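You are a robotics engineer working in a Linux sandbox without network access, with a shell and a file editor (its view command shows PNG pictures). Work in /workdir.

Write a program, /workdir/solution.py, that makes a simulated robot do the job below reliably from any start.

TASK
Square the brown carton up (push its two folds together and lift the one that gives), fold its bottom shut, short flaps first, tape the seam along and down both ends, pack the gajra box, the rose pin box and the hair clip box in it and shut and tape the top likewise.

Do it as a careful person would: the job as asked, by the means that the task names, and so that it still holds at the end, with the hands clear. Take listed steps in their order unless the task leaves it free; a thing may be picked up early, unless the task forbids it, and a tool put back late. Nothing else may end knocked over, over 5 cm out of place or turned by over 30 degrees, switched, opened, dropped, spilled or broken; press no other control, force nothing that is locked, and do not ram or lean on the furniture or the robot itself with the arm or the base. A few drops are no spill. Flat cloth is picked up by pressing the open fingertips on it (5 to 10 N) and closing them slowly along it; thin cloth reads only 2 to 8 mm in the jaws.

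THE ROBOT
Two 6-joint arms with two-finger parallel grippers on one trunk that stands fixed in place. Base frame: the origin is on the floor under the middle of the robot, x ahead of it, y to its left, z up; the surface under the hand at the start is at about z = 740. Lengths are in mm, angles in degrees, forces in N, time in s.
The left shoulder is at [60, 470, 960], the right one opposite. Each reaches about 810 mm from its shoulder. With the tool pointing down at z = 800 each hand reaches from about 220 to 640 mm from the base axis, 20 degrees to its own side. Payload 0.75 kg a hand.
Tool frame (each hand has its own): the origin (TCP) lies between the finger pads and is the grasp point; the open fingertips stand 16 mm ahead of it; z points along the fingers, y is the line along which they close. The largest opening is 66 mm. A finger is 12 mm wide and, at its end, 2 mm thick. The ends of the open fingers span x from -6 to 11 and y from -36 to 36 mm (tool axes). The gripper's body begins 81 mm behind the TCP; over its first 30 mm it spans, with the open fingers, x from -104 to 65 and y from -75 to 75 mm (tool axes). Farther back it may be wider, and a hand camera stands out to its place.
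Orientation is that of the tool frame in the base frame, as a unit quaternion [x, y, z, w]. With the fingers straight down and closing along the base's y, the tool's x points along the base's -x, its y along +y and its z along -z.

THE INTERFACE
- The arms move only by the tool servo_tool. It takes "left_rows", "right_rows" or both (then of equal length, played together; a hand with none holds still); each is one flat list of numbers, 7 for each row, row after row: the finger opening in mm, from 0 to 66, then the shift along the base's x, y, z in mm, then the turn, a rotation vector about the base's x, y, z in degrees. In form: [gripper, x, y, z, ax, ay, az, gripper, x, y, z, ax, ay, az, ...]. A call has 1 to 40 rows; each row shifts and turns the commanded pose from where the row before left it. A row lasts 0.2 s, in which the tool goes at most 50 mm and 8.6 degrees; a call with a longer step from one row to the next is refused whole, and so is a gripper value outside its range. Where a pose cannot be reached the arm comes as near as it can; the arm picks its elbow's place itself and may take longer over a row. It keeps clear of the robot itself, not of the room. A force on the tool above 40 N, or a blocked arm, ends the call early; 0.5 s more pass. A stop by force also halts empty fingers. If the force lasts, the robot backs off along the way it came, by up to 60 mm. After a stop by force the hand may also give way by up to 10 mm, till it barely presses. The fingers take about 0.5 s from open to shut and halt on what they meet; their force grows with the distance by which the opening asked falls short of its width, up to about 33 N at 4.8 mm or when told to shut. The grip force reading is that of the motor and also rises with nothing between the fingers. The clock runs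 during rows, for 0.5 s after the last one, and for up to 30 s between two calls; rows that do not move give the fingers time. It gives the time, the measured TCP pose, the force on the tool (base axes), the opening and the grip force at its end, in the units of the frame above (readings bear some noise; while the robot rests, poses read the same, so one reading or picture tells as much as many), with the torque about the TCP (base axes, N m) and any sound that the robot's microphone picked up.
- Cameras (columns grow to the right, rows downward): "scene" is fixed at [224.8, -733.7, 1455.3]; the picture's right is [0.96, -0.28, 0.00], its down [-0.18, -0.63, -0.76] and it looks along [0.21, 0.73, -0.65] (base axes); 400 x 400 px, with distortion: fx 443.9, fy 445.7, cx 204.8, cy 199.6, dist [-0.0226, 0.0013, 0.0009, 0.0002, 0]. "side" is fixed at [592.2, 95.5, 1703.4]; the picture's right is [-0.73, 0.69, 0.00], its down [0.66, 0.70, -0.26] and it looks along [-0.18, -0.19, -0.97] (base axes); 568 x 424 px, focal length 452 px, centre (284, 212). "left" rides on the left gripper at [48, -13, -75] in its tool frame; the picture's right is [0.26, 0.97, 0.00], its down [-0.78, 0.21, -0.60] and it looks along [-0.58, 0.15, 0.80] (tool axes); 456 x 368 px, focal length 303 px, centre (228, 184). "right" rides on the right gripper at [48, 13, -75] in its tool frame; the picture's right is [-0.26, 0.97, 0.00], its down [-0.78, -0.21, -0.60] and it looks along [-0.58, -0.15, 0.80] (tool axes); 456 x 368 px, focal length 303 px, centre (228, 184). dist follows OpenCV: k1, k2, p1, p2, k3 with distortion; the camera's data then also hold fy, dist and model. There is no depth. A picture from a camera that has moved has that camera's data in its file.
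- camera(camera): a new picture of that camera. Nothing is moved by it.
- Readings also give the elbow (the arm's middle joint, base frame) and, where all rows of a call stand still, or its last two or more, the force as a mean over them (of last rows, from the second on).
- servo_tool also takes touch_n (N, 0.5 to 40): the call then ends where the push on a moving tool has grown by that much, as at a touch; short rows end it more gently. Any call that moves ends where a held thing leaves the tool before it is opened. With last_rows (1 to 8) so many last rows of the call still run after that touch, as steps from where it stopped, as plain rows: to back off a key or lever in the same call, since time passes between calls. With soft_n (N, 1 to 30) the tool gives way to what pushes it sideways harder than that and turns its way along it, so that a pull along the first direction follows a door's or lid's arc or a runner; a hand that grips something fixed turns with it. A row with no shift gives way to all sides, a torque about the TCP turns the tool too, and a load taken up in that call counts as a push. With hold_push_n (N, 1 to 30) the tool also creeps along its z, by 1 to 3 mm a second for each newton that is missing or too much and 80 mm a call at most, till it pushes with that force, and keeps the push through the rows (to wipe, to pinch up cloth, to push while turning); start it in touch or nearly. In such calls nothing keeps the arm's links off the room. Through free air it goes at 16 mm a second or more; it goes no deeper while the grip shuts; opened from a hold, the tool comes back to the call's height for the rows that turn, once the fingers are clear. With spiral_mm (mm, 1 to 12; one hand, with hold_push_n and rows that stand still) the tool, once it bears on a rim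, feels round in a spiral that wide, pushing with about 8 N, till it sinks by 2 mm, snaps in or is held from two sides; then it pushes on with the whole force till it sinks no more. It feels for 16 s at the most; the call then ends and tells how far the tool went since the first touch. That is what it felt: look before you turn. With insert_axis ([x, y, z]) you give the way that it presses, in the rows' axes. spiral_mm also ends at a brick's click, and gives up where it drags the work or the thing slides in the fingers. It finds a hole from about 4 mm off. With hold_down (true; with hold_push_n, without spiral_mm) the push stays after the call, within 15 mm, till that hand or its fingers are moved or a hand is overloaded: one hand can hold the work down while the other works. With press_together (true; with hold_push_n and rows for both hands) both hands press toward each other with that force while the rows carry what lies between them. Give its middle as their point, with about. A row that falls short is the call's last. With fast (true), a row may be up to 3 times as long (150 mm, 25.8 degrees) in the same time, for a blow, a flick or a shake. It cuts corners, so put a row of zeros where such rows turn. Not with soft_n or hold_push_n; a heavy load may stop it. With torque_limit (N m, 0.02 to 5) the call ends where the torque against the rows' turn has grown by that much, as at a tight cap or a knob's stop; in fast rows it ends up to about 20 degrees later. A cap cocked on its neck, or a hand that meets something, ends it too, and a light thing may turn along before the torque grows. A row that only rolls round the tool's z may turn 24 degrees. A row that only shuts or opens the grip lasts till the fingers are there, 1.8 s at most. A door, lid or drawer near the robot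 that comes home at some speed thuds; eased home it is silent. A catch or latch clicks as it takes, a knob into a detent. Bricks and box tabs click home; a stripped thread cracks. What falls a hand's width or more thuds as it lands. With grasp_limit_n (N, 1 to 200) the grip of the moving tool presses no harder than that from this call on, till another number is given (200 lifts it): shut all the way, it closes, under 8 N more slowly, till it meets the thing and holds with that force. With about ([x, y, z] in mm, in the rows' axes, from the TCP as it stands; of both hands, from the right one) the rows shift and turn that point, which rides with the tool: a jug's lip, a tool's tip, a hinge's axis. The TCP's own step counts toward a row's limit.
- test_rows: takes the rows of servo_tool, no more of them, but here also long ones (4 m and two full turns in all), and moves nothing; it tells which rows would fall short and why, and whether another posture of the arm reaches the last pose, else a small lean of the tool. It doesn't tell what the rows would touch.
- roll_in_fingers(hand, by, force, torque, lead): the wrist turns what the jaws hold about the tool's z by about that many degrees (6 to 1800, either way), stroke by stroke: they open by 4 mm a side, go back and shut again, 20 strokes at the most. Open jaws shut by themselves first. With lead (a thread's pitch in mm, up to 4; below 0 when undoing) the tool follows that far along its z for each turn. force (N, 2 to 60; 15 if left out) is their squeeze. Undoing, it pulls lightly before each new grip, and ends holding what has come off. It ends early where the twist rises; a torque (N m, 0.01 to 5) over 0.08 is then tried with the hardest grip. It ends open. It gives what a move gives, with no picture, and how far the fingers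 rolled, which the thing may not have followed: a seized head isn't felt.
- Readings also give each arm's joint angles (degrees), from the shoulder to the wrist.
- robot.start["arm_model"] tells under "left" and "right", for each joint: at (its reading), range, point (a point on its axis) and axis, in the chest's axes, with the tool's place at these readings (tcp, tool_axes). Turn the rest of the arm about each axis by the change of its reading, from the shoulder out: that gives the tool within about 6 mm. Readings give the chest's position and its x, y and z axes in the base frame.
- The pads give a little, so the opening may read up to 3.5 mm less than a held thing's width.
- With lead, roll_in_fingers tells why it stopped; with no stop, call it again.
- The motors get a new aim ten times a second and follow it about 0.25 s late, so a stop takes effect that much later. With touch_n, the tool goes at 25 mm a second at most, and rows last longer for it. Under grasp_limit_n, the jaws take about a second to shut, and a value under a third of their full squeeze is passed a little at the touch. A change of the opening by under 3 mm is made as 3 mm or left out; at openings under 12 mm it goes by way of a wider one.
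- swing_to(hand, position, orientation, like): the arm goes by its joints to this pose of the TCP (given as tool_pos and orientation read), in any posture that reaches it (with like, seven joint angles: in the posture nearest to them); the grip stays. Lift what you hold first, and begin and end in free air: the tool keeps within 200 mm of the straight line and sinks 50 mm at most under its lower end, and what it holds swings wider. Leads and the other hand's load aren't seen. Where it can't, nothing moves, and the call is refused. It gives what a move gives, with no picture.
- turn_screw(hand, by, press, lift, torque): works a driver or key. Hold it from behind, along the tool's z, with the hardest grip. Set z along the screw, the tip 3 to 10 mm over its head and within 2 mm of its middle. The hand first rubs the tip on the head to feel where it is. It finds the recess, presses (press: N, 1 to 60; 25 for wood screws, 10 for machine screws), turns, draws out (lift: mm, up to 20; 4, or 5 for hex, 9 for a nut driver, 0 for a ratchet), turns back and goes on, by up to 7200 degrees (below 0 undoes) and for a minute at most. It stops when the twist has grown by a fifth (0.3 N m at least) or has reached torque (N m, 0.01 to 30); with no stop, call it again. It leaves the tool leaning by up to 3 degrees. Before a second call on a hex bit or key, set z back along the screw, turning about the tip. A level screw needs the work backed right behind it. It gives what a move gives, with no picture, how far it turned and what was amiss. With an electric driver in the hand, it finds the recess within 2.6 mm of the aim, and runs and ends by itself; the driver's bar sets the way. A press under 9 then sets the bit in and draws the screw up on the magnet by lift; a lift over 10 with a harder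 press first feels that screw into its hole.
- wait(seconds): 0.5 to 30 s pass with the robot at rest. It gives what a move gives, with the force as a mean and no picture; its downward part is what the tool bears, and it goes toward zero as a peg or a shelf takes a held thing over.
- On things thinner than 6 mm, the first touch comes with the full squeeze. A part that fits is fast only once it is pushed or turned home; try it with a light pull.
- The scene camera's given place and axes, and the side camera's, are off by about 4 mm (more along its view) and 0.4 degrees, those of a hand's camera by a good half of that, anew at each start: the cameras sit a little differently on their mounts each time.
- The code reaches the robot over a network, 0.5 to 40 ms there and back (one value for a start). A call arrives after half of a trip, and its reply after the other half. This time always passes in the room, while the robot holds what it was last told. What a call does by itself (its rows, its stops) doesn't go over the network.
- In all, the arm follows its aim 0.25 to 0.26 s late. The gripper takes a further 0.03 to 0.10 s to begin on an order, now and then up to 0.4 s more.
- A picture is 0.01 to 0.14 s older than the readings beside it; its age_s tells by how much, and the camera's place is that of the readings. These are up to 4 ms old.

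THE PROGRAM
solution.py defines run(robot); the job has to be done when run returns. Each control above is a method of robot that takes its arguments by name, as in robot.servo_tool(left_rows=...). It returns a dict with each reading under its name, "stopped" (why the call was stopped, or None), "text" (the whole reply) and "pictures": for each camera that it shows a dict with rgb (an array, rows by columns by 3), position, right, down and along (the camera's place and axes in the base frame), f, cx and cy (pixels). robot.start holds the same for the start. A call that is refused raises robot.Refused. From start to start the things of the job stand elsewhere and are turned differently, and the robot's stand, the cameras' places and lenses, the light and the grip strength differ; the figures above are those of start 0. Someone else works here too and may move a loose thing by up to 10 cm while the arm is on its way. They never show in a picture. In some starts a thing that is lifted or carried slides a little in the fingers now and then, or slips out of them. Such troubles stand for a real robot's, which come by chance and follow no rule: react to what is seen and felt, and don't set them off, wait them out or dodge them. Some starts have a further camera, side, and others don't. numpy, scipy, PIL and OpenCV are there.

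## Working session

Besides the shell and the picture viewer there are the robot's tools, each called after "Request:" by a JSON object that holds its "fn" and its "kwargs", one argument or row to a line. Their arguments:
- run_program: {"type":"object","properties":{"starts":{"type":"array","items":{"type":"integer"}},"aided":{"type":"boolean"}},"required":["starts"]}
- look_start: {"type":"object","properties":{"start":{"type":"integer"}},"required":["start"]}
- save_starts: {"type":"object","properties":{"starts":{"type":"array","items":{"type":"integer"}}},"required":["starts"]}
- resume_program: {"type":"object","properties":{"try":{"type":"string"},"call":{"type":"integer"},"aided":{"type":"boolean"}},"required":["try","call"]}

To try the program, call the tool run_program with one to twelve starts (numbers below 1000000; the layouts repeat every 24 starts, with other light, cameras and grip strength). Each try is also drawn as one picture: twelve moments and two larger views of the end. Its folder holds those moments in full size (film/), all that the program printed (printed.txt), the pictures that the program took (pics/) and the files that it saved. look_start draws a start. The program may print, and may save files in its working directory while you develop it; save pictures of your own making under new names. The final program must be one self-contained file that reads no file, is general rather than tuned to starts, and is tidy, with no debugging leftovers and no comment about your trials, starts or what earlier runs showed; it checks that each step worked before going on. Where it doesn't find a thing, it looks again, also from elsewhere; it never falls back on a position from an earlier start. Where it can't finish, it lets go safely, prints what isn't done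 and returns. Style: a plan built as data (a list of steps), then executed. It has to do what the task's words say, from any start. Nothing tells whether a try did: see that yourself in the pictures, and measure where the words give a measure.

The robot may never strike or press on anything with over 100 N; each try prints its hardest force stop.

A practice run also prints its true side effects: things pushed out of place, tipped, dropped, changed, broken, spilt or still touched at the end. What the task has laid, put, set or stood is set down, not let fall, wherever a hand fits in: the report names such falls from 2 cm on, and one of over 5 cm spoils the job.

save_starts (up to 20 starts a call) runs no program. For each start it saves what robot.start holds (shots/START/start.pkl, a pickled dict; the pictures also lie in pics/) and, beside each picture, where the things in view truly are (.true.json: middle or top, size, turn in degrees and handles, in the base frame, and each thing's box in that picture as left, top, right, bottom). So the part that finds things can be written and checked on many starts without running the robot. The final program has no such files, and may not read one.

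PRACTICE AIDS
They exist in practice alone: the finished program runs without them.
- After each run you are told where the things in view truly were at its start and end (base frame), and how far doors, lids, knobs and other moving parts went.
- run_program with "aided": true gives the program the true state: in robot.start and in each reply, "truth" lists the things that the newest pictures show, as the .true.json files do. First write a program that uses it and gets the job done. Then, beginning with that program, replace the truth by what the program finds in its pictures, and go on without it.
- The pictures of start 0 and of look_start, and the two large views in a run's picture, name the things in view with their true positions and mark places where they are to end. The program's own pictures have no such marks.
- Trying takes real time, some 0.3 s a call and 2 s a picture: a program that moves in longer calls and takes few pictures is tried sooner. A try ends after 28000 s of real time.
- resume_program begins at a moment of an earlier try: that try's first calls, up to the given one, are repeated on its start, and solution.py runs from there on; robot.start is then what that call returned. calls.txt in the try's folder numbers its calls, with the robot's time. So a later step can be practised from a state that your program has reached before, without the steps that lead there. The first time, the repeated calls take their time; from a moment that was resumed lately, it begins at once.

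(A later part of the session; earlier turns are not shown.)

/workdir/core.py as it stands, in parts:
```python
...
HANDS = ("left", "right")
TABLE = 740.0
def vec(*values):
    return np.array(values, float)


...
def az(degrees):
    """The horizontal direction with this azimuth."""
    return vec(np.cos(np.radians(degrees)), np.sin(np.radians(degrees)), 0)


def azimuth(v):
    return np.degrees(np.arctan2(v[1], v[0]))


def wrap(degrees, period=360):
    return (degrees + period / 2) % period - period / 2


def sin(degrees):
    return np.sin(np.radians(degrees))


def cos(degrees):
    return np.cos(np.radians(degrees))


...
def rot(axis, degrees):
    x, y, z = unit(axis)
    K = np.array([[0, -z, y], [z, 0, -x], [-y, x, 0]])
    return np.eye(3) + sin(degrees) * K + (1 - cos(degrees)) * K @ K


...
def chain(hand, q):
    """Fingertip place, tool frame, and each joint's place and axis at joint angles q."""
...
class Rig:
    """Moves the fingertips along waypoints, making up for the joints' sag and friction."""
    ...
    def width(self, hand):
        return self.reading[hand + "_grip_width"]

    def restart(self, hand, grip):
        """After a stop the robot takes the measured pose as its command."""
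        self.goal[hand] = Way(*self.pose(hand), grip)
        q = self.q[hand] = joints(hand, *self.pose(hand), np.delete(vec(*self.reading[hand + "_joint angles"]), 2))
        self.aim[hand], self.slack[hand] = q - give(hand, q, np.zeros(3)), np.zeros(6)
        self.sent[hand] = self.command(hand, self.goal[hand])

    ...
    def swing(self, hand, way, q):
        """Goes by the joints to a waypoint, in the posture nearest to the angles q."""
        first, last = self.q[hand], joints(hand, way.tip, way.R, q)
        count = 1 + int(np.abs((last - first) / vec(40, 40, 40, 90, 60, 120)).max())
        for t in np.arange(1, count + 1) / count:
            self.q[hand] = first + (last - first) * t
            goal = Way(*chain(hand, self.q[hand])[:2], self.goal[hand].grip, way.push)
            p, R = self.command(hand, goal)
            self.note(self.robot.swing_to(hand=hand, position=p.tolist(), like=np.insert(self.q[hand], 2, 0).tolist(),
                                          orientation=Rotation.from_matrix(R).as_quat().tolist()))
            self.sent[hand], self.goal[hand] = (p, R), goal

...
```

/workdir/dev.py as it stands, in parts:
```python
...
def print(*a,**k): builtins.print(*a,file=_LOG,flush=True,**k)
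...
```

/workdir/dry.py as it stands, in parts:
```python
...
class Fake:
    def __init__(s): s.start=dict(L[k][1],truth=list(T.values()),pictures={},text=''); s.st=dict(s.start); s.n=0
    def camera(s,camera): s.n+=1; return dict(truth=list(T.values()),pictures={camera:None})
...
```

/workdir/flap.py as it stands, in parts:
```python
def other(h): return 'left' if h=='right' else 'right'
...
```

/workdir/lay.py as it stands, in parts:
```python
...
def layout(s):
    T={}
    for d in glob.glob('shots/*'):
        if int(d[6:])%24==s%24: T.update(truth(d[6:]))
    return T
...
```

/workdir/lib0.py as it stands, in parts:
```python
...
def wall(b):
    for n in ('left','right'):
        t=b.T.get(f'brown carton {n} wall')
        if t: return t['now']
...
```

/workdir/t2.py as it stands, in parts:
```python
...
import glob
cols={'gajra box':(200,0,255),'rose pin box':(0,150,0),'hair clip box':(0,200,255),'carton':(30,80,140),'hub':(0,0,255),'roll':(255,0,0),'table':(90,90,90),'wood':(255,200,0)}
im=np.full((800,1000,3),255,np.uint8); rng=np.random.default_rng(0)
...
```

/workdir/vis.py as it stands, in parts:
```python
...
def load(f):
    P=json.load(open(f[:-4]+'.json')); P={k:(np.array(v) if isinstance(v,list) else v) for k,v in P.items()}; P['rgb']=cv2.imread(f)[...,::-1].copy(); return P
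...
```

View /workdir/v/a.png

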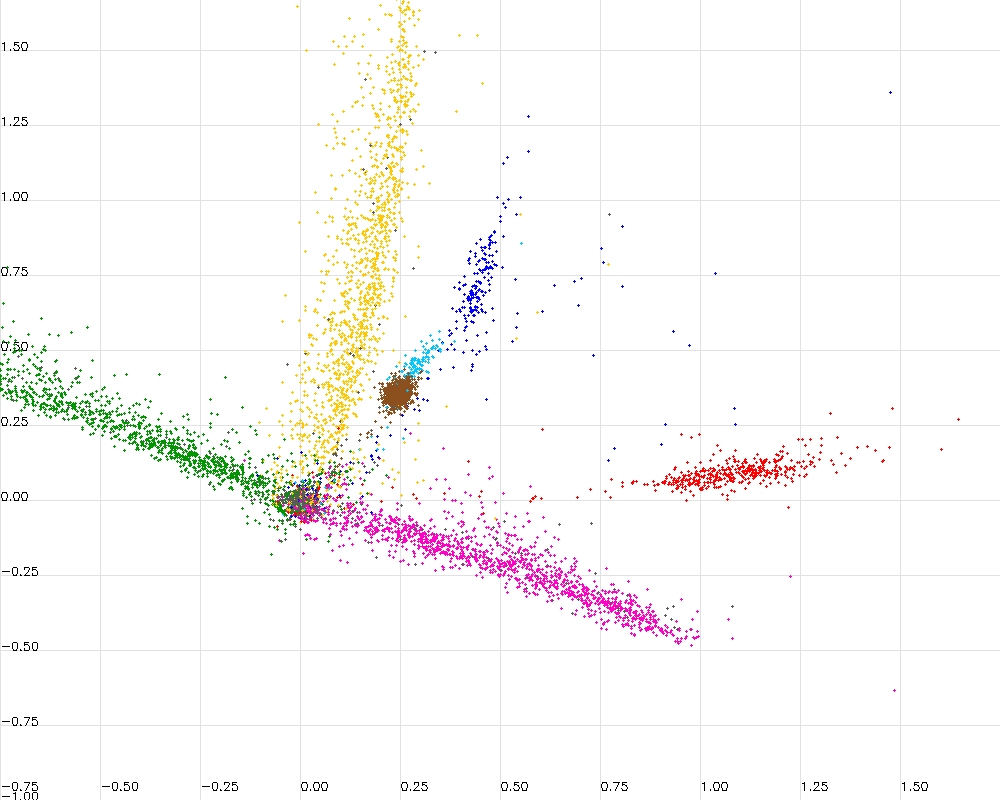

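View /workdir/v/b.png

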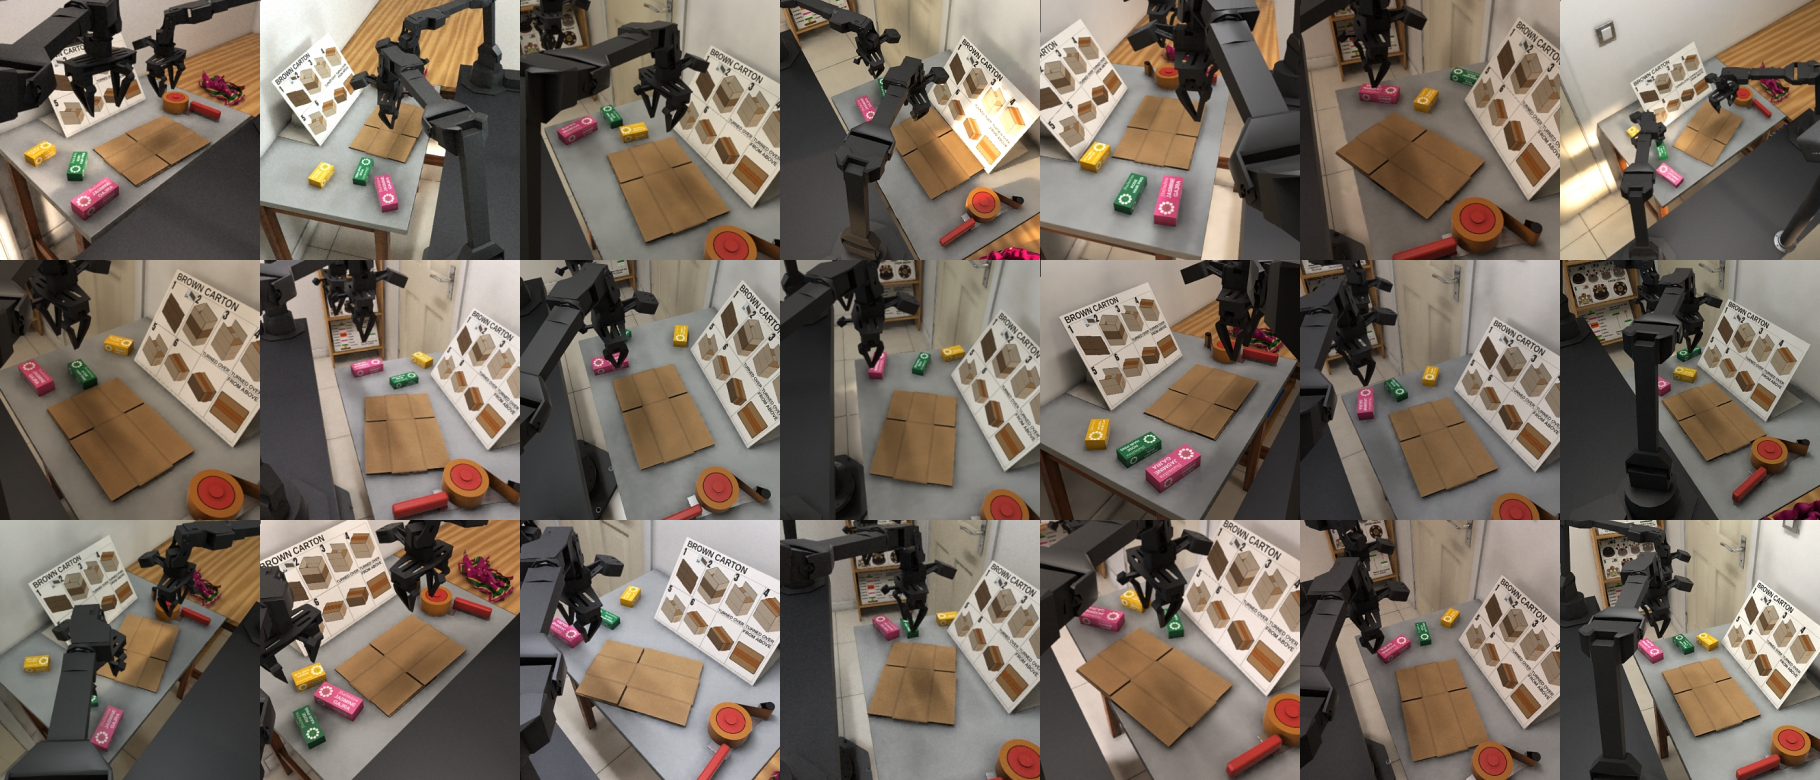

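```bash
cd /workdir; mkdir -p src; cat > src/shapes.py <<'E'

# ---------------------------------------------------------------- the things

BOXES = {"gajra box": vec(125, 52, 36), "hair clip box": vec(85, 50, 34), "rose pin box": vec(105, 45, 30)}
CARD = 3.5
LENGTH, WIDTH, FLAP = 200.0, 140.0, 70.0
SIGNS = np.array([(1, 1), (1, -1), (-1, -1), (-1, 1)])


def quad(middle, a, b):
    return middle + SIGNS[:, :1] * a + SIGNS[:, 1:] * b


class Block:
    """A solid cuboid."""

    def __init__(self, centre, R, size):
        self.centre, self.R, self.half = np.asarray(centre, float), R, np.asarray(size, float) / 2

    def distance(self, points):
        beyond = np.abs((points - self.centre) @ self.R) - self.half
        return np.linalg.norm(np.maximum(beyond, 0), axis=-1) + np.minimum(beyond.max(axis=-1), 0)

    def faces(self):
        a = (self.R * self.half).T
        return np.array([quad(self.centre + s * a[i], a[i - 1], a[i - 2]) for i in range(3) for s in (1, -1)])


@dataclass
class Thing:
    """Something whose middle is at x, y and whose long side has the azimuth yaw."""
    x: float
    y: float
    yaw: float

    def at(self, along=0, across=0, z=TABLE):
        return vec(self.x, self.y, z) + az(self.yaw) * along + az(self.yaw + 90) * across

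    def block(self, along, across, low, size):
        return Block(self.at(along, across, low + size[2] / 2), rot(Z, self.yaw), size)

    def faces(self):
        return np.concatenate([block.faces() for block in self.blocks()])

    def apart(self, other):
        """Roughly how far, in mm, this pose is from another."""
        return np.hypot(self.x - other.x, self.y - other.y) + abs(wrap(self.yaw - other.yaw, 180))


@dataclass
class Box(Thing):
    name: str
    size: np.ndarray
    foot: float = TABLE

    def blocks(self):
        return [self.block(0, 0, self.foot, self.size)]


class Gun(Thing):
    """The tape gun as it lies, its nose toward yaw."""
    ROLLER = vec(141.5, -50.5, 0)
    MIDDLE = TABLE + 29

    def blocks(self):
        return [self.block(-89, -18, TABLE, (128, 22, 49)), self.block(35, 8.5, TABLE, (104, 104, 58)),
                self.block(115, -35, TABLE, (76, 56, 56))]

    def faces(self):
        """Its red parts: the handle and the hub."""
        rim = np.array([self.at(35, 8.5, TABLE + 56) + az(a) * 38 for a in range(0, 390, 30)])
        hub = [[rim[::3][:4].mean(axis=0), *rim[i:i + 3]] for i in range(0, 12, 2)]
        return np.concatenate([self.block(-89, -18, TABLE + 9, (128, 22, 40)).faces(), hub])


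class Leaflet(Thing):
    """The leaning sheet, given by the middle of its foot, with yaw pointing to its back."""

    def blocks(self):
        R = rot(Z, self.yaw) @ rot(Y, 36)
        return [Block(self.at() + R @ vec(60, 0, 164), R, (120, 420, 328))]


@dataclass
class Carton(Thing):
    """The carton: lying, standing bottom up on its top flaps, or upright. Shear is the angle between its walls.
    Flaps are the angles by which the upper ones are folded in: toward yaw, to its left, behind, to its right."""
    stance: str = "lying"
    shear: float = 2.0
    flaps: tuple = (0, 0, 0, 0)

    def frame(self):
        """Its middle, and the directions of the long walls, the short walls and the tube."""
        e = az(self.yaw)
        if self.stance == "lying":
            n, z = Z, TABLE + CARD + WIDTH / 2 * sin(self.shear)
        else:
            n, z = np.cross(Z, e), TABLE + (116 if self.stance == "bottom up" else 52.5)
        return vec(self.x, self.y, z), e, e * cos(self.shear) + n * sin(self.shear), np.cross(e, n)

    def hinge(self, side, end=1):
        """The middle of a flap's crease and the outward normal of its wall."""
        middle, e, s, k = self.frame()
        offset, normal = ((e * LENGTH / 2, np.cross(s, k)), (s * WIDTH / 2, np.cross(k, e)))[side % 2]
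        sign = 1 if side < 2 else -1
        return middle + offset * sign + k * end * (45.5 if side % 2 else 42), normal * sign

    def faces(self):
        k, faces = self.frame()[3], []
        for side in range(4):
            (upper, out), lower = self.hinge(side), self.hinge(side, -1)[0]
            along = np.cross(k, out) * ((LENGTH if side % 2 else WIDTH) / 2)
            faces.append(quad((upper + lower) / 2 + out * CARD, along * 1.03, (upper - lower) / 2))
            for end, crease, angle in ((1, upper, self.flaps[side]), (-1, lower, 90 * (self.stance == "upright"))):
                up, face = k * end * cos(angle) - out * sin(angle), out * cos(angle) + k * end * sin(angle)
                faces.append(quad(crease + up * FLAP / 2 + face * CARD * 0.7, along, up * FLAP / 2))
        return np.array(faces)

    def blocks(self):
        R = rot(Z, self.yaw)
        corners = self.faces().reshape(-1, 3) @ R
        low, high = corners.min(axis=0), corners.max(axis=0)
        return [Block(R @ (low + high) / 2, R, high - low)]


def hand_points(opening):
    """Points on the outside of a gripper, from the fingertips in the tool's axes."""
    points = [(x, side * (opening / 2 + 2 + 0.31 * d), -d) for d in (0, 15, 30, 48, 65)
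              for x in (-6 - 0.34 * d, 0, 6 + 0.43 * d) for side in (1, -1)]
    points += [(x, y, -d) for d in (88, 111) for x in (-33, 0, 33) for y in (-75, -38, 0, 38, 75)]
    points += [(65, y, -d) for d in (81, 111) for y in (-25, 0, 25)]
    points += [(x, y, -d) for d in (111, 151) for x in (-55, -108) for y in (-22, 22)]
    points += [(x, y, -d) for d in (165, 216) for x, y in 28 * SIGNS]
    return np.array(points)
E
cat > src/eyes.py <<'E'

# ---------------------------------------------------------------- seeing

# hue of (log R/G, log G/B), how far it may stray either way, and the least saturation
COLOURS = {"carton": (56, 15, 0.22), "gajra box": (-25, 17, 0.2), "hair clip box": (84, 13, 0.35),
           "rose pin box": (152, 30, 0.16), "red": (5, 13, 0.5)}


def colour_of(thing):
    return thing.name if isinstance(thing, Box) else "red" if isinstance(thing, Gun) else "carton"


class View:
    """A picture with its camera."""

    def __init__(self, picture):
        self.lens = picture
        self.origin = vec(*picture["position"])
        self.axes = np.array([picture[key] for key in ("right", "down", "along")], float)
        self.log = np.log(cv2.GaussianBlur(picture["rgb"].astype(np.float32), (0, 0), 0.6) + 6)
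        self.clear = np.ones(self.log.shape[:2], np.float32)
        self.white, self.doubt = np.zeros(3, np.float32), {}

    def project(self, points):
        p = (points - self.origin) @ self.axes.T
        p = p[..., :2] / np.maximum(p[..., 2:], 8)
        r2 = np.minimum((p**2).sum(axis=-1, keepdims=True), 1)
        p = p * (1 + self.lens.get("dist", [0])[0] * r2)
        return p * (self.lens["f"], self.lens.get("fy", self.lens["f"])) + (self.lens["cx"] - 0.5, self.lens["cy"] - 0.5)

    def sample(self, image, points):
        pixels = self.project(points).astype(np.float32)
        return cv2.remap(image, pixels[..., 0], pixels[..., 1], cv2.INTER_LINEAR)

    def outline(self, faces, corner=(0, 0), shape=None, zoom=1):
        """The mask of these faces in the picture, or in an enlarged window of it."""
        mask = np.zeros(shape or self.clear.shape, np.uint8)
        for face in np.rint(((self.project(faces) - corner + 0.5) * zoom - 0.5) * 16).astype(np.int32):
            cv2.fillConvexPoly(mask, face, 1, shift=4)
        return mask

    def hide(self, points, radius):
        """Leaves out what balls round these points cover."""
        for pixel, depth in zip(self.project(points), (points - self.origin) @ self.axes[2]):
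            if depth > radius:
                cv2.circle(self.clear, tuple(pixel.astype(int).tolist()), int(self.lens["f"] * radius / depth + 1), 0, -1)

    def evidence(self, colour):
        """For each pixel, from 1 where it has this colour to -1 where it has not; 0 where it tells nothing."""
        hue, stray, least = COLOURS[colour]
        r, g, b = np.moveaxis(self.log - self.white, 2, 0)
        along, across = (r - g) * cos(hue) + (g - b) * sin(hue), (g - b) * cos(hue) - (r - g) * sin(hue)
        match = np.minimum((along - least) / (0.5 * least), (along * sin(stray) + 0.03 - np.abs(across)) / 0.05)
        known = self.clear * (self.log.min(axis=2) < np.log(235)) * ~self.doubt.get(colour, np.False_)
        return (np.clip(match, -1, 1) * known).astype(np.float32)


class Match:
    """Scores poses of a thing by how much of its colour they cover in some views."""

    def __init__(self, views, thing, reach):
        self.windows = []
        for view in views:
            evidence = view.evidence(colour_of(thing))
            scale = view.lens["f"] / np.linalg.norm(thing.at() - view.origin)
            pixels, size = view.project(thing.faces()).reshape(-1, 2), evidence.shape[::-1]
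            low = np.clip(pixels.min(axis=0) - reach * scale, 0, size).astype(int)
            high = np.clip(pixels.max(axis=0) + reach * scale, 0, size).astype(int)
            if (high - low).min() > 3:
                zoom = int(np.clip(350 // (high - low).max(), 1, 4))
                window = cv2.resize(evidence[low[1]:high[1], low[0]:high[0]], None, fx=zoom, fy=zoom)
                self.windows.append((view, low, zoom, window / (zoom * scale)**2))

    def score(self, thing, measure=lambda values: values):
        faces = thing.faces()
        return sum(float(measure(window[view.outline(faces, low, window.shape, zoom) > 0]).sum())
                   for view, low, zoom, window in self.windows)

    def share(self, thing):
        """The share of the thing's visible area that has its colour, and that area in mm²."""
        area = self.score(thing, np.abs)
        return 0.5 + 0.5 * self.score(thing) / (area + 1), area

    def climb(self, thing, step, least=0.4, keys=("x", "y", "yaw"), pull=0.1):
        """The best pose nearby; what the views leave open stays as it was."""
        def value(shift):
            moved = replace(thing, **{key: getattr(thing, key) + d for key, d in zip(keys, shift)})
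            return self.score(moved) - pull * shift @ shift, moved

        shift = np.zeros(len(keys))
        best, found = value(shift)
        while step >= least:
            before = best
            for move in np.concatenate([np.eye(len(keys)), -np.eye(len(keys))]) * step:
                score, moved = value(shift + move)
                if score > best:
                    best, found, shift = score, moved, shift + move
            step /= 1 if best > before else 2
        return found


def floor_grid(yaw, along, across, z=TABLE):
    return az(yaw) * along[:, None, None] + az(yaw + 90) * across[None, :, None] + Z * z


class Eyes:
    """Finds the things in the cameras' pictures."""

    def __init__(self, rig):
        self.rig = rig
        self.fixed = [name for name in ("side", "scene") if name in rig.robot.start["pictures"]]
        self.white, self.doubt = {}, {}
        self.offset = {name: np.zeros(3) for name in self.fixed}
        self.bias, self.trust = np.zeros(3), 1.0

    def view(self, camera):
        view = View(self.rig.robot.camera(camera=camera)["pictures"][camera])
        for hand in HANDS:
            tip, R, places, _ = chain(hand, self.rig.angles(hand))
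            fingers = tip + hand_points(self.rig.width(hand)) @ R.T
            if camera == hand:
                view.clear[cv2.dilate(np.uint8(view.log.max(axis=2) < view.log.mean() - 0.7), np.ones((3, 3))) > 0] = 0
                continue
            for a, b, radius in ((places[0] - Z * 110, places[0], 70), (places[0], places[2], 60),
                                 (places[2], places[3], 45), (places[3], tip - R[:, 2] * 110, 42)):
                view.hide(np.linspace(a, b, 10), radius)
            view.hide(fingers[:30], 12)
            view.hide(fingers[30:], 24)
        if camera not in self.white:
            grid = floor_grid(0, np.arange(320, 620, 6), np.arange(-520, 120, 6))
            colours = view.sample(view.log, grid)[view.sample(view.clear, grid) > 0.9]
            grey = colours[(np.ptp(colours, axis=1) < 0.3) & (colours.mean(axis=1) > np.log(85))]
            self.white[camera] = np.median(grey, axis=0) if len(grey) > 30 else np.full(3, 5, np.float32)
        view.white, view.doubt = self.white[camera], self.doubt.get(camera, {})
        if camera in self.fixed:
            view.origin += self.offset[camera] + self.bias
        return view

    def views(self):
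        return [self.view(camera) for camera in self.fixed]

    def edges(self, views, yaw, along, across, length):
        """For lines across the direction yaw, the rise in brightness, averaged over a length of them."""
        grid = floor_grid(yaw, along, across)
        total = weight = 0
        for view in views:
            plain = view.clear * (np.ptp(view.log - view.white, axis=2) < 0.3)
            (near, a), (far, b) = [(view.sample(view.log - view.white, grid + az(yaw) * d),
                                    view.sample(plain, grid + az(yaw) * d)) for d in (-5, 5)]
            yield near, far, (a > 0.9) & (b > 0.9)

    def find_leaflet(self, views):
        along, across, found = np.arange(440, 820, 2.0), np.arange(-700, 300, 5.0), []
        for yaw in range(-14, 15, 2):
            rise = sum(np.clip((far - near).mean(axis=2), -0.25, 0.25) * known
                       for near, far, known in self.edges(views, yaw, along, across, 0))
            rise = cv2.blur(rise, (84, 3))
            i, j = np.unravel_index(rise.argmax(), rise.shape)
            found.append((rise.max(), *(az(yaw) * along[i] + az(yaw + 90) * across[j])[:2], yaw))
        return Leaflet(*max(found)[1:])

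    def find_edge(self, views, yaw, along, across):
        """How far toward yaw the table's top goes."""
        total = count = 0
        for near, far, known in self.edges(views, yaw, along, across, 0):
            step = np.c_[(far - near).mean(axis=2)[..., None], 2 * np.diff(far - near, axis=2)]
            total = total + np.linalg.norm((np.clip(step, -0.2, 0.2) * known[..., None]).sum(axis=1), axis=1)
            count = count + known.sum(axis=1)
        strength = np.convolve(total / (count + 0.3 * len(across)), np.ones(3) / 3, "same")
        first = np.argmax(strength > 0.45 * strength.max())
        return along[first + np.argmax(strength[first:first + 5])]

    def search(self, views, things, region):
        """The best of these shapes anywhere in a region of the table, or None."""
        xs, ys = np.arange(*region[0], 6.0), np.arange(*region[1], 6.0)
        size = things[0].faces().reshape(-1, 3)
        grid = floor_grid(0, xs, ys, size[:, 2].mean())
        seen = sum(view.sample(np.maximum(view.evidence(colour_of(things[0])), 0), grid) for view in views)
        seen = cv2.GaussianBlur(seen, (0, 0), size[:, :2].std(axis=0).mean() / 10)
        i, j = np.unravel_index(seen.argmax(), seen.shape)
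        starts = [replace(thing, x=xs[i] + thing.x, y=ys[j] + thing.y) for thing in things]
        match = Match(views, starts[0], 110)
        found = max((match.climb(start, 16, 4, pull=0) for start in starts), key=match.score)
        return self.refine(views, found)

    def refine(self, views, thing, keys=("x", "y", "yaw"), step=4):
        """The pose near the given one, or None where the thing is not seen there."""
        match = Match(views, thing, 25 + 6 * step)
        found = match.climb(thing, step, keys=keys)
        share, area = match.share(found)
        return found if share > 0.55 and area > 1200 else None
E
cat > src/head.py <<'E'
"""Squares up a flat carton, folds and tapes its bottom, packs three boxes in it, and folds and tapes its top."""

from dataclasses import dataclass, replace
from itertools import product

import cv2
import numpy as np
from scipy.spatial.transform import Rotation
E
tail -n +3 core.py > src/core.py
python3 - <<'E'
s=open('/workdir/src/core.py').read()
s=s.replace('''    def restart(self, hand, grip):''','''    def angles(self, hand):
        return np.delete(vec(*self.reading[hand + "_joint angles"]), 2)

    def restart(self, hand, grip):''').replace('''np.delete(vec(*self.reading[hand + "_joint angles"]), 2))
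        self.aim''','''self.angles(hand))
        self.aim''')
open('/workdir/src/core.py','w').write(s)
E
cat > t3.py <<'E'
import pickle,glob,sys,time,lay
for f in('head','core','shapes','eyes'): exec(open(f'src/{f}.py').read())
np.set_printoptions(precision=0,suppress=True,linewidth=200)
class R:
    def __init__(s,d): s.start=pickle.load(open(d+'/start.pkl','rb'))
    def camera(s,camera): return s.start
def flat_truth(T):
    t=T['brown carton left wall']; v=-np.array(t['axis']); u=np.cross(Z,v); c=np.array(t['pivot'])-u*30; return Carton(c[0],c[1],azimuth(-u))
E={}; ims=[]
def err(k,a,b,per=180):
    if a is None: return ' None      '
    e=vec(a.x-b.x,a.y-b.y,wrap(a.yaw-b.yaw,per)); E.setdefault(k,[]).append(e); return '%3.0f%4.0f%4.0f'%tuple(e)
for d in sorted(glob.glob('shots/*'),key=lambda d:(int(d[6:])%24,int(d[6:]))):
    s=int(d[6:]); T=lay.layout(s); eyes=Eyes(Rig(R(d))); t0=time.time(); V=eyes.views(); o=f'{s:6d} {s%24:2d}'
    c=eyes.search(V,[Carton(0,0,a) for a in(-120,-90,-60)],((250,560),(-420,60))); o+=' C'+err('c',c,flat_truth(T))
    for n,sz in BOXES.items():
        b=eyes.search(V,[Box(0,0,a,n,sz) for a in(0,45,90,135)],((200,800),(-450,330))); o+=' '+n[0]+err(n,b,Thing(*T[n]['centre'][:2],T[n]['yaw']))
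    g=eyes.search(V,[Gun(*(-az(a)*k)[:2],a) for a in(-20,20) for k in(35,-60)],((220,680),(-680,-280)))
    if 'red tape gun' in T: o+=' G'+err('g',g,Thing(*T['red tape gun']['centre'][:2],T['red tape gun']['yaw']))
    l=eyes.find_leaflet(V)
    if 'carton leaflet' in T: t=T['carton leaflet']; o+=' L'+err('l',l,Thing(*(vec(*t['centre'])-az(t['yaw']+90)*96.5)[:2],t['yaw']+90))
    else: o+=' L%.0f %.0f'%(l.x,l.y)
    left=eyes.find_edge(V,90,np.arange(60,340,2.),np.arange(-620,-330,5.)); front=-eyes.find_edge(V,180,np.arange(-350,-170,2.),np.arange(-left+20,-left+700,5.))
    o+=' T %.0f %.0f %.1fs'%(front,left,time.time()-t0); print(o)
for k,v in E.items(): print(k,np.median(v,0),np.percentile(np.abs(v),68,axis=0),np.abs(v).max(0))
E
python3 t3.py
```

```text
     0  0 C  3   3   1 g  4   2   0 h  2   2   1 r  4   4   2 G  2   5  -2 L  4   6  -1 T 208 226 1.9s
    24  0 C -2  -0   0 g  0   2   0 h  0  -2  -2 r  1   2   0 G -2   6  -1 L -1  -4  -1 T 204 224 1.9s
 51048  0 C  2   2   0 g  2   0   0 h  2  -2   0 r  4   4  -1 G  6  -1   1 L  7  12   1 T 202 136 1.9s
     1  1 C -3   2   0 g -2   4   0 h None       r -1   7   0 G  2  11   2 L  2   5   1 T 250 180 1.9s
    25  1 C  8   1  -0 g 12   4  -1 h  6   3   5 r  7  -1   0 G 10  -1   2 L 15   3  -1 T 262 278 1.9s
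     2  2 C  5  -2   0 g -1   0  -0 h None       r  1   1   1 G  6   2   0 L  2  -2   0 T 252 274 1.8s
    26  2 C  3 -11   0 g  2 -10  -0 h  5 -10   0 r  4 -11   0 G None       L  7 -18   0 T 256 268 1.8s
160058  2 C -1   1  -1 g  2   2  -1 h  1   6   2 r  1   5  -1 G -2  -2  -2 L  3   8   0 T 252 90 1.9s
     3  3 C  4   2  -0 g None       h  4   2   0 r  4   2  -1 G  1  -1   6 L  4  11   0 T 210 92 1.9s
    27  3 C  7  -2  -0 g  9  -4   1 h 10   2  -2 r None       G  7  -4  -1 L 10   1   0 T 212 226 1.9s
 81051  3 C -2   1   0 g -3  -0   2 h -1   4  -0 r -4   3   1 G  1   1   0 L  0   6   0 T 204 224 1.9s
     4  4 C  0  -1  -0 g  0  -6  -1 h None       r -1   3  -1 G  1  -3   1 L  1 159   3 T 204 226 1.9s
    28  4 C  1   1   0 g -1   0   0 h  0   0   3 r -2   0   1 G  1   3   1 L -0 124   1 T 314 76 1.9s
     5  5 C  2  -2  -0 g  6   3   1 h  7   3   0 r  6   2  -1 G  7   7   0 L  6 -19   0 T 320 126 1.9s
    29  5 C -2   2  -1 g  1  -2   0 h  2   1   1 r  2  -2   0 G -4   5   2 L  0  16   0 T 316 116 2.0s
  2045  5 C -3  -3  -1 g -7  -4   0 h  0   2  -2 r -3   0   2 G -6  -2   2 L  0  11   0 T 314 118 1.8s
190061  5 C  4   4  -0 g  4   2   1 h  7   7  -0 r  4   1   1 G  3   8   0 L 10   6   0 T 324 124 1.9s
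     6  6 C  0  -3   1 g -3  -0   0 h -3   2   2 r -4   1  -0 G -1   3   2 L638 -132 T 252 272 2.0s
    30  6 C -2  -6  -0 g -1  -1  -0 h -2  -1  -1 r -2  -1  -1 G -3   4   0 L637 -147 T 250 274 1.9s
120054  6 C  0  -2  -0 g -7 -14  -3 h None       r-15  -2  15 G -0  -4  -4 L638 -137 T 250 62 1.8s
     7  7 C  1  -7  -0 g  1  -3   1 h -3   0   0 r -1  -0   1 G  2  -0   6 L  3   5   0 T 252 114 1.9s
    31  7 C -2   3  -0 g -5   5   1 h -4   6   0 r -4   6  -0 G  0   7   2 L  1   4   0 T 250 76 2.0s
     8  8 C  0   8   0 g  1   5   4 h  2   6   0 r  0   6  -1 G  1   4   0 L  2  16   0 T 272 228 1.7s
    32  8 C -1   2   0 g -7   1   0 h  2   6  -0 r  1   3   0 G  3   8   2 L  4  -9   0 T 262 226 1.9s
     9  9 C -1   0  -1 g -4   2   2 h  5   2  -1 r -6   2   2 G -3  -0  -2 L  9  37  -1 T 252 224 1.8s
    33  9 C -1   1   1 g -4   6   1 h -5   5  -0 r -7   6   1 G -2   6   5 L -3  -2  -1 T 254 66 1.9s
150057  9 C -2  -3   0 g -2  -9  -0 h -3  -5  -4 r -4  -8   0 G -2  -6   2 L -2   4   1 T 250 92 1.9s
    10 10 C 10   2   1 g  7   2   0 h 11   8   4 r None       G 13  -0   2 L 15   9   2 T 324 276 1.9s
    34 10 C  0  -1   0 g  0  -4   1 h  2   1   2 r -2   0   2 G  1   0   2 L  2   6   0 T 320 274 2.0s
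 71050 10 C -4   0  -1 g-12  -1   4 h -2  -4  -1 r-14  -2   1 G -4   1   2 L -4   6   0 T 312 268 1.9s
    11 11 C -1  -0  -1 g -3  -3  -0 h  0  -1  -1 r -1  -0  -2 L  1   4   0 T 252 222 2.0s
    35 11 C  4  -2  -1 g  4 -10  -2 h  4  -5   8 r  1 -11   0 L  5   5   0 T 258 62 1.9s
    12 12 C -2  -3  -1 g  2   1   1 h  0   3   2 r  0   2   1 G None       L650 -135 T 252 276 2.0s
    36 12 C  3   1   0 g  2  -1  -2 h  2   2   4 r -1   0  -5 G  1   4   2 L650 -120 T 316 270 1.8s
  1044 12 C -5   8   0 g  0   2   1 h -1   3   0 r  1   3  -2 G -2   9   2 L644 -125 T 312 114 2.0s
180060 12 C  2  -5   0 g -1  -2   0 h  3  -8  -6 r  7  -6  -2 G -2  -3   1 L648 -140 T 322 106 2.0s
    13 13 C  0  -7  -0 g  3   2  -1 h  1  -8  -1 r  0 -12   0 G  3   4  -6 L  4   2   1 T 254 126 2.0s
    37 13 C -8  -5   1 g -9   8   0 h -7 -12  -1 r -8 -12   2 G -8  -7   3 L -6   2   1 T 242 252 2.0s
110053 13 C  0  -8  -0 g  0  -4   0 h  2  -6   0 r  1  -5  -1 G  0  -4  -2 L  5 -13   1 T 250 84 2.0s
    14 14 C -1   5   1 g  0   2   0 h  0  13   0 r -3   9  -4 G  2   5   2 L  3  27  -1 T 272 162 1.9s
    38 14 C  1   1   1 g -1   2   1 h -2   4   2 r -1   3   0 G -1   7   4 L  0  -0   1 T 274 228 1.7s
    15 15 C  3  -4  -1 g  3  -3   2 h  6  -0   0 r  2  -4  -0 G  5  -3   0 L234-454   2 T 256 270 2.0s
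    39 15 C -2   0   0 g -2   0  -1 h  0  -1  -1 r -1  -1  -1 G -1   1   1 L  0   9   0 T 248 274 1.9s
  4047 15 C -1  -4  -1 g  1  -2  -4 h -2   2   0 r  4  -3   0 G  1  -2   2 L 14 -23   2 T 252 204 1.9s
210063 15 C  1  -6   0 g  3  -3   1 h  1  -5   0 r  0  -3  -1 G -2  -2   2 L  5  -6   0 T 252 82 2.0s
    16 16 C  4  -5   1 g  4  -6   2 h  2  -0   0 r  4  -4   2 G  3   2   2 L 10   1   2 T 248 144 1.8s
    40 16 C -4   5  -0 g -6   5   2 h-26   1  80 r None       G -6   7   5 L -4  20   0 T 200 74 1.9s
140056 16 C  4  -2   1 g  4   1   0 h None       r  1   4   3 G  0   9  -3 L  4  -5   0 T 244 140 2.0s
    17 17 C  1  -2   0 g  2  -6  -0 h  2  -3   0 r None       G  3   0   0 L  4   3  -1 T 304 216 1.9s
    41 17 C -0  -1   0 g -1  -1  -2 h -7  -4   0 r-10  -6   0 G  4   4   2 L  2 -17  -1 T 306 222 1.9s
 61049 17 C  0  -1   1 g  3   1  -3 h  1  -2   1 r  2   1   2 G -3  17   9 L  2  -7  -1 T 302 226 1.9s
    18 18 C -3  -2   0 g -4  -9   0 h -9   5 -16 r None       L612 -118 T 250 72 1.8s
    42 18 C -3   3   0 g -1   9  -1 h -2  -2   2 r -2  -2   0 L613 -112 T 250 232 1.9s
    19 19 C -1  -0  -0 g -0  -0   3 h None       r -1   4   5 L592 -120 T 254 268 1.8s
    43 19 C -2   9   0 g  6  18  -1 h None       r  7  15  -1 L597 -86 T 250 272 1.9s
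170059 19 C -2  -1   1 g -4  -3   2 h -4  -3   2 r  2   4   1 L592 -115 T 250 90 1.9s
    20 20 C -1   0  -1 g  3   0  -1 h -0  -2   0 r  2  -1   1 G -1   2  -2 L632 -135 T 252 270 1.9s
910052 20 C  3  -6   0 g  6  -4  -4 h  6  -2   0 r  7  -7   0 G  4  -5   5 L636 -135 T 256 72 1.9s
    21 21 C  0  -4   2 g -1   0   0 h  8  -2  -5 r  6  -6   0 L620 -60 T 316 68 2.0s
    22 22 C  3   6  -0 g  2   0  -1 h  3  14   2 r  5   8  -1 G  2   0   8 L  8  20   0 T 204 232 1.9s
  3046 22 C -6   0   0 g -4   3   0 h -1   2   1 r -3   1  -2 G None       L197 457  -2 T 196 220 1.8s
200062 22 C  1   1  -0 g -1  -1   0 h None       r  2   0   0 G  4   3   2 L  2  10   0 T 206 222 1.9s
    23 23 C  3  -6  -2 g -2  -7   0 h -1  -2   8 r None       G -1 -10   1 L  6   0  -1 T 254 266 1.9s
130055 23 C -0  -1   0 g  2  -2  -1 h  0   2  -2 r  2  -4  -1 G None       L  1  -2   1 T 254 276 1.9s
c [ 0. -0.  0.] [3. 3. 1.] [10. 11.  2.]
gajra box [0. 0. 0.] [4. 4. 1.] [12. 18.  4.]
hair clip box [1. 1. 0.] [4. 5. 2.] [26. 14. 80.]
rose pin box [1. 0. 0.] [4. 4. 1.] [15. 15. 15.]
g [1. 1. 2.] [3. 5. 2.] [13. 17.  9.]
l [3. 4. 0.] [ 5. 12.  1.] [234. 457.   3.]
```

```bash
cd /workdir; python3 - <<'E'
s=open('src/eyes.py').read()
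a=s.index('    def edges(self'); b=s.index('    def search(self')
s=s[:a]+'''    def steps(self, views, yaw, along, across):
        """For each view, the change of colour in the direction yaw over the table's plane, and where it is known."""
        grid = floor_grid(yaw, along, across)
        for view in views:
            plain = view.clear * (np.ptp(view.log - view.white, axis=2) < 0.35)
            layers = np.dstack([view.log, plain])
            near, far = (np.mean([view.sample(layers, grid + az(yaw) * d * side) for d in (3, 8, 13)], axis=0)
                         for side in (-1, 1))
            yield (far - near)[..., :3], (near[..., 3] > 0.9) & (far[..., 3] > 0.6)

    def find_leaflet(self, views):
        along, across, found = np.arange(440, 760, 2.0), np.arange(-620, 260, 5.0), []
        for yaw in range(-14, 15, 2):
            rise = sum((np.clip(step.mean(axis=2), -0.1, 0.25) - 0.06) * known
                       for step, known in self.steps(views, yaw, along, across))
            rise = cv2.blur(rise, (84, 3), borderType=cv2.BORDER_CONSTANT)[:, 42:-42]
            i, j = np.unravel_index(rise.argmax(), rise.shape)
            found.append((rise.max(), *(az(yaw) * along[i] + az(yaw + 90) * across[j + 42])[:2], yaw))
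        return Leaflet(*max(found)[1:])

    def find_edge(self, views, yaw, along, across):
        """How far toward yaw the table's top goes."""
        strength = 0
        for step, known in self.steps(views, yaw, along, across):
            step = np.dstack([np.clip(step.mean(axis=2), -0.2, 0.2), 4 * np.clip(np.diff(step, axis=2), -0.05, 0.05)])
            strength = strength + np.sqrt(np.sum(cv2.blur(step * known[..., None], (15, 1))**2, axis=2)).sum(axis=1)
        strength = np.maximum(strength - np.median(strength), 0)
        first = np.argmax(strength > 0.7 * strength.max())
        return along[first + np.argmax(strength[first:first + 5])]

'''+s[b:]
s=s.replace('''        if camera not in self.white:''','''        view.clear[view.outline(PLATE) > 0] = 0
        if camera not in self.white:''')
s=s.replace('''def colour_of''','''PLATE = np.array([quad(vec(x, y, 830), X * 60, Y * 100) for x in (112, -8) for y in range(-600, 601, 200)])


def colour_of''').replace('0.5)}\n\n\nPLATE','0.5)}\nPLATE')
open('src/eyes.py','w').write(s)
E
cat > t4.py <<'E'
exec(open('t3.py').read().split('for d in sorted')[0])
O={}
for d in sorted(glob.glob('shots/*'),key=lambda d:(int(d[6:])%24,int(d[6:]))):
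    s=int(d[6:]); T=lay.layout(s); eyes=Eyes(Rig(R(d))); V=eyes.views(); l=eyes.find_leaflet(V)
    ym=max(T[n]['centre'][1] for n in BOXES)
    left=eyes.find_edge(V,90,np.arange(ym+20,340,2.),np.arange(-760,-320,5.)); front=-eyes.find_edge(V,180,np.arange(-350,-170,2.),np.arange(-left+20,-left+760,5.))
    O.setdefault(s%24,[]).append('F%.0f L%.0f leaf %.0f,%.0f'%(front,left,l.x,l.y))
for k,v in O.items(): print(k,' | '.join(v))
E
python3 t4.py
```

```text
0 F208 L224 leaf 602,-186 | F210 L220 leaf 598,-196 | F204 L228 leaf 608,-175
1 F248 L178 leaf 646,-228 | F256 L174 leaf 662,-227
2 F256 L274 leaf 632,-227 | F254 L270 leaf 641,-240 | F254 L266 leaf 637,-218
3 F210 L224 leaf 602,-176 | F210 L226 leaf 612,-180 | F204 L224 leaf 596,-180
4 F210 L220 leaf 550,37 | F306 L216 leaf 791,-294
5 F260 L118 leaf 656,-288 | F250 L116 leaf 649,-273 | F250 L118 leaf 647,-278 | F258 L124 leaf 657,-273
6 F252 L271 leaf 644,-128 | F252 L273 leaf 639,-152 | F252 L311 leaf 642,-132
7 F258 L256 leaf 619,-135 | F254 L278 leaf 619,-126
8 F210 L228 leaf 598,-170 | F258 L222 leaf 594,-190
9 F246 L226 leaf 624,-130 | F254 L226 leaf 617,-157 | F252 L218 leaf 623,-147
10 F262 L278 leaf 660,-125 | F176 L274 leaf 652,-130 | F250 L268 leaf 642,-125
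11 F252 L222 leaf 638,-151 | F262 L220 leaf 638,-156
12 F258 L276 leaf 652,-140 | F252 L270 leaf 648,-120 | F254 L272 leaf 646,-130 | F256 L258 leaf 650,-135
13 F252 L258 leaf 654,-117 | F246 L252 leaf 640,-115 | F250 L266 leaf 651,-137
14 F206 L226 leaf 540,-84 | F268 L220 leaf 534,-110
15 F264 L271 leaf 633,-193 | F252 L273 leaf 631,-188 | F256 L271 leaf 640,-206 | F254 L269 leaf 637,-198
16 F216 L269 leaf 601,-139 | F206 L275 leaf 592,-120 | F242 L281 leaf 600,-145
17 F306 L217 leaf 680,-216 | F300 L217 leaf 677,-242 | F302 L223 leaf 678,-231
18 F248 L218 leaf 615,-112 | F250 L220 leaf 618,-108
19 F258 L270 leaf 596,-116 | F250 L270 leaf 598,-105 | F254 L270 leaf 596,-105
20 F254 L270 leaf 636,-135 | F256 L266 leaf 638,-135
21 F250 L267 leaf 622,-60
22 F210 L228 leaf 612,-175 | F202 L216 leaf 602,-190 | F206 L222 leaf 604,-185
23 F252 L270 leaf 658,-150 | F260 L274 leaf 654,-165
```

```bash
cd /workdir; ls runs/060_start12 runs/060_start12/pics | head -40; tail -5 runs/060_start12/calls.txt | cut -c1-200; python3 -c "
import pickle
L=pickle.load(open('runs/060_start12/data.pkl','rb')); print([k for k in L[-1][1]]); T=L[-1][2]
for n in('brown carton','brown carton left wall','brown carton back wall','brown carton front top flap','red tape gun'): print(T[n])
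print(L[0][1].get('heard'))"; grep -h STOPPED runs/0[3-6]*/log.txt | cut -c1-130 | sed -E 's/[0-9.]+/N/g' | sort | uniq -c | sort -rn | head; du -sh runs; df -h . | tail -1; grep -h "held\|tip gx" runs/05[5-9]*/log.txt runs/060*/log.txt | head -20
```

```text
runs/060_start12:
calls.txt
data.pkl
film
film.png
log.txt
pics
printed.txt
solution.py

runs/060_start12/pics:
261_side.json
261_side.png
265_side.json
265_side.png
267_side.json
267_side.png
269_side.json
269_side.png
271_side.json
271_side.png
274_side.json
274_side.png
276_side.json
276_side.png
280_side.json
280_side.png
282_side.json
282_side.png
285_side.json
285_side.png
287_side.json
287_side.png
290_side.json
290_side.png
292_side.json
292_side.png
295_side.json
295_side.png
297_side.json
249 560.1 s servo_tool
250 560.1 s camera
251 564.6 s servo_tool
252 566.4 s swing_to
253 566.4 s camera
['stopped', 'time_s', 'left_tool_pos', 'left_orientation', 'left_ft_force', 'left_moment', 'left_grip_width', 'left_finger_force', 'left_joint angles', 'left_elbow', 'right_tool_pos', 'right_orientation', 'right_ft_force', 'right_moment', 'right_grip_width', 'right_finger_force', 'right_joint angles', 'right_elbow', 'chest position', 'chest axes', 'truth']
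{'name': 'brown carton', 'centre': [333.0, -102.0, 856.0], 'size': [200.0, 91.0, 4.0], 'yaw': -10.0, 'tilt': 90, 'foot_top_z': [811.0, 902.0]}
{'name': 'brown carton left wall', 'centre': [248.0, -14.0, 856.0], 'moves': 'turns', 'axis': [0.0, 0.0, 1.0], 'pivot': [264.0, 54.0, 856.0], 'now': 87.7, 'shut_open': [90.0, 0.0]}
{'name': 'brown carton back wall', 'centre': [363.0, 39.0, 856.0], 'moves': 'turns', 'axis': [0.0, 0.0, 1.0], 'pivot': [461.0, 20.0, 856.0], 'now': 92.3, 'shut_open': [90.0, 0.0]}
{'name': 'brown carton front top flap', 'centre': [332.0, -100.0, 775.0], 'handles': [[333.0, -100.0, 748.0]], 'moves': 'turns', 'axis': [0.98, -0.18, 0.0], 'pivot': [332.0, -101.0, 811.0], 'now': 0.8, 'shut_open': [90.0, 0.0]}
{'name': 'red tape gun', 'centre': [228.0, -102.0, 1166.0], 'size': [307.0, 125.0, 58.0], 'yaw': -19.0, 'tilt': 88, 'foot_top_z': [1002.0, 1329.0], 'handles': [[165.0, -82.0, 1234.0]]}
None
     10    STOPPED None
      4    STOPPED stopped in row N (right hand): the held thing left the tool; the commanded pose is now the measured one
      1    STOPPED stopped in row N (right hand): the arm was blocked; the commanded pose is now the measured one
      1    STOPPED stopped in row N (left hand): the force on the tool passed its limit at N N (the readings are from after the stop); t
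307M	runs
/dev/vda        252G  2.0G   80G   3% /
   held [-211.4   31.8  -14.5] [  0.1 -41.8   0.4]
   held [-203.5   29.5  -10.6] [  0.1 -63.   -0.9]
   gripped: tip gx,gy,z [-49. -19. 741.] rel [ -0.   1. 177.] w 19.7 roller z 767 F [-2.  0.  2.]
   lifted: tip gx,gy,z [-49. -13. 739.] rel [-14. -12. 177.] w 19.7 roller z 889 F [ 0. -0. -6.]
   hanging: tip gx,gy,z [-58.  -4. 749.] rel [ -9. -19. 176.] w 19.4 roller z 959 F [-5. -2. -5.]
   now: tip gx,gy,z [-58.  -6. 748.] rel [-11.  -4. 177.] w 19.4 roller z 958 F [-4. -3. -5.]
   now: tip gx,gy,z [-55. -19. 748.] rel [-13.   1. 177.] w 19.4 roller z 983 F [ 6.  2. -4.]
   now: tip gx,gy,z [-56. -25. 748.] rel [-13.  -1. 178.] w 19.1 roller z 862 F [-6. -2. -4.]
   now: tip gx,gy,z [-58.  -6. 748.] rel [-11.  -4. 177.] w 19.4 roller z 958 F [-4. -3. -5.]
   now: tip gx,gy,z [-55. -19. 746.] rel [-16.  -2. 177.] w 19.1 roller z 984 F [ 6.  2. -4.]
   now: tip gx,gy,z [-57. -23. 745.] rel [-18.  -4. 177.] w 18.8 roller z 864 F [-5. -1. -4.]
   now: tip gx,gy,z [-58.  -6. 748.] rel [-11.  -4. 177.] w 19.4 roller z 958 F [-4. -3. -5.]
   now: tip gx,gy,z [-55. -20. 744.] rel [-15.  -1. 178.] w 18.3 roller z 983 F [ 6.  2. -4.]
   now: tip gx,gy,z [-59. -20. 744.] rel [-14.   0. 178.] w 18.3 roller z 860 F [-0.  0. -3.]
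   now: tip gx,gy,z [-58.  -6. 748.] rel [-11.  -4. 177.] w 19.4 roller z 958 F [-4. -3. -5.]
   now: tip gx,gy,z [-55. -19. 748.] rel [-13.   1. 177.] w 19.4 roller z 983 F [ 6.  2. -4.]
   now: tip gx,gy,z [-58. -18. 747.] rel [-11.   1. 177.] w 19.4 roller z 938 F [ 3.  3. -4.]
   now: tip gx,gy,z [-45.  -5. 742.] rel [-21.  -7. 177.] w 18.8 roller z 917 F [ 1. -1. -2.]
```

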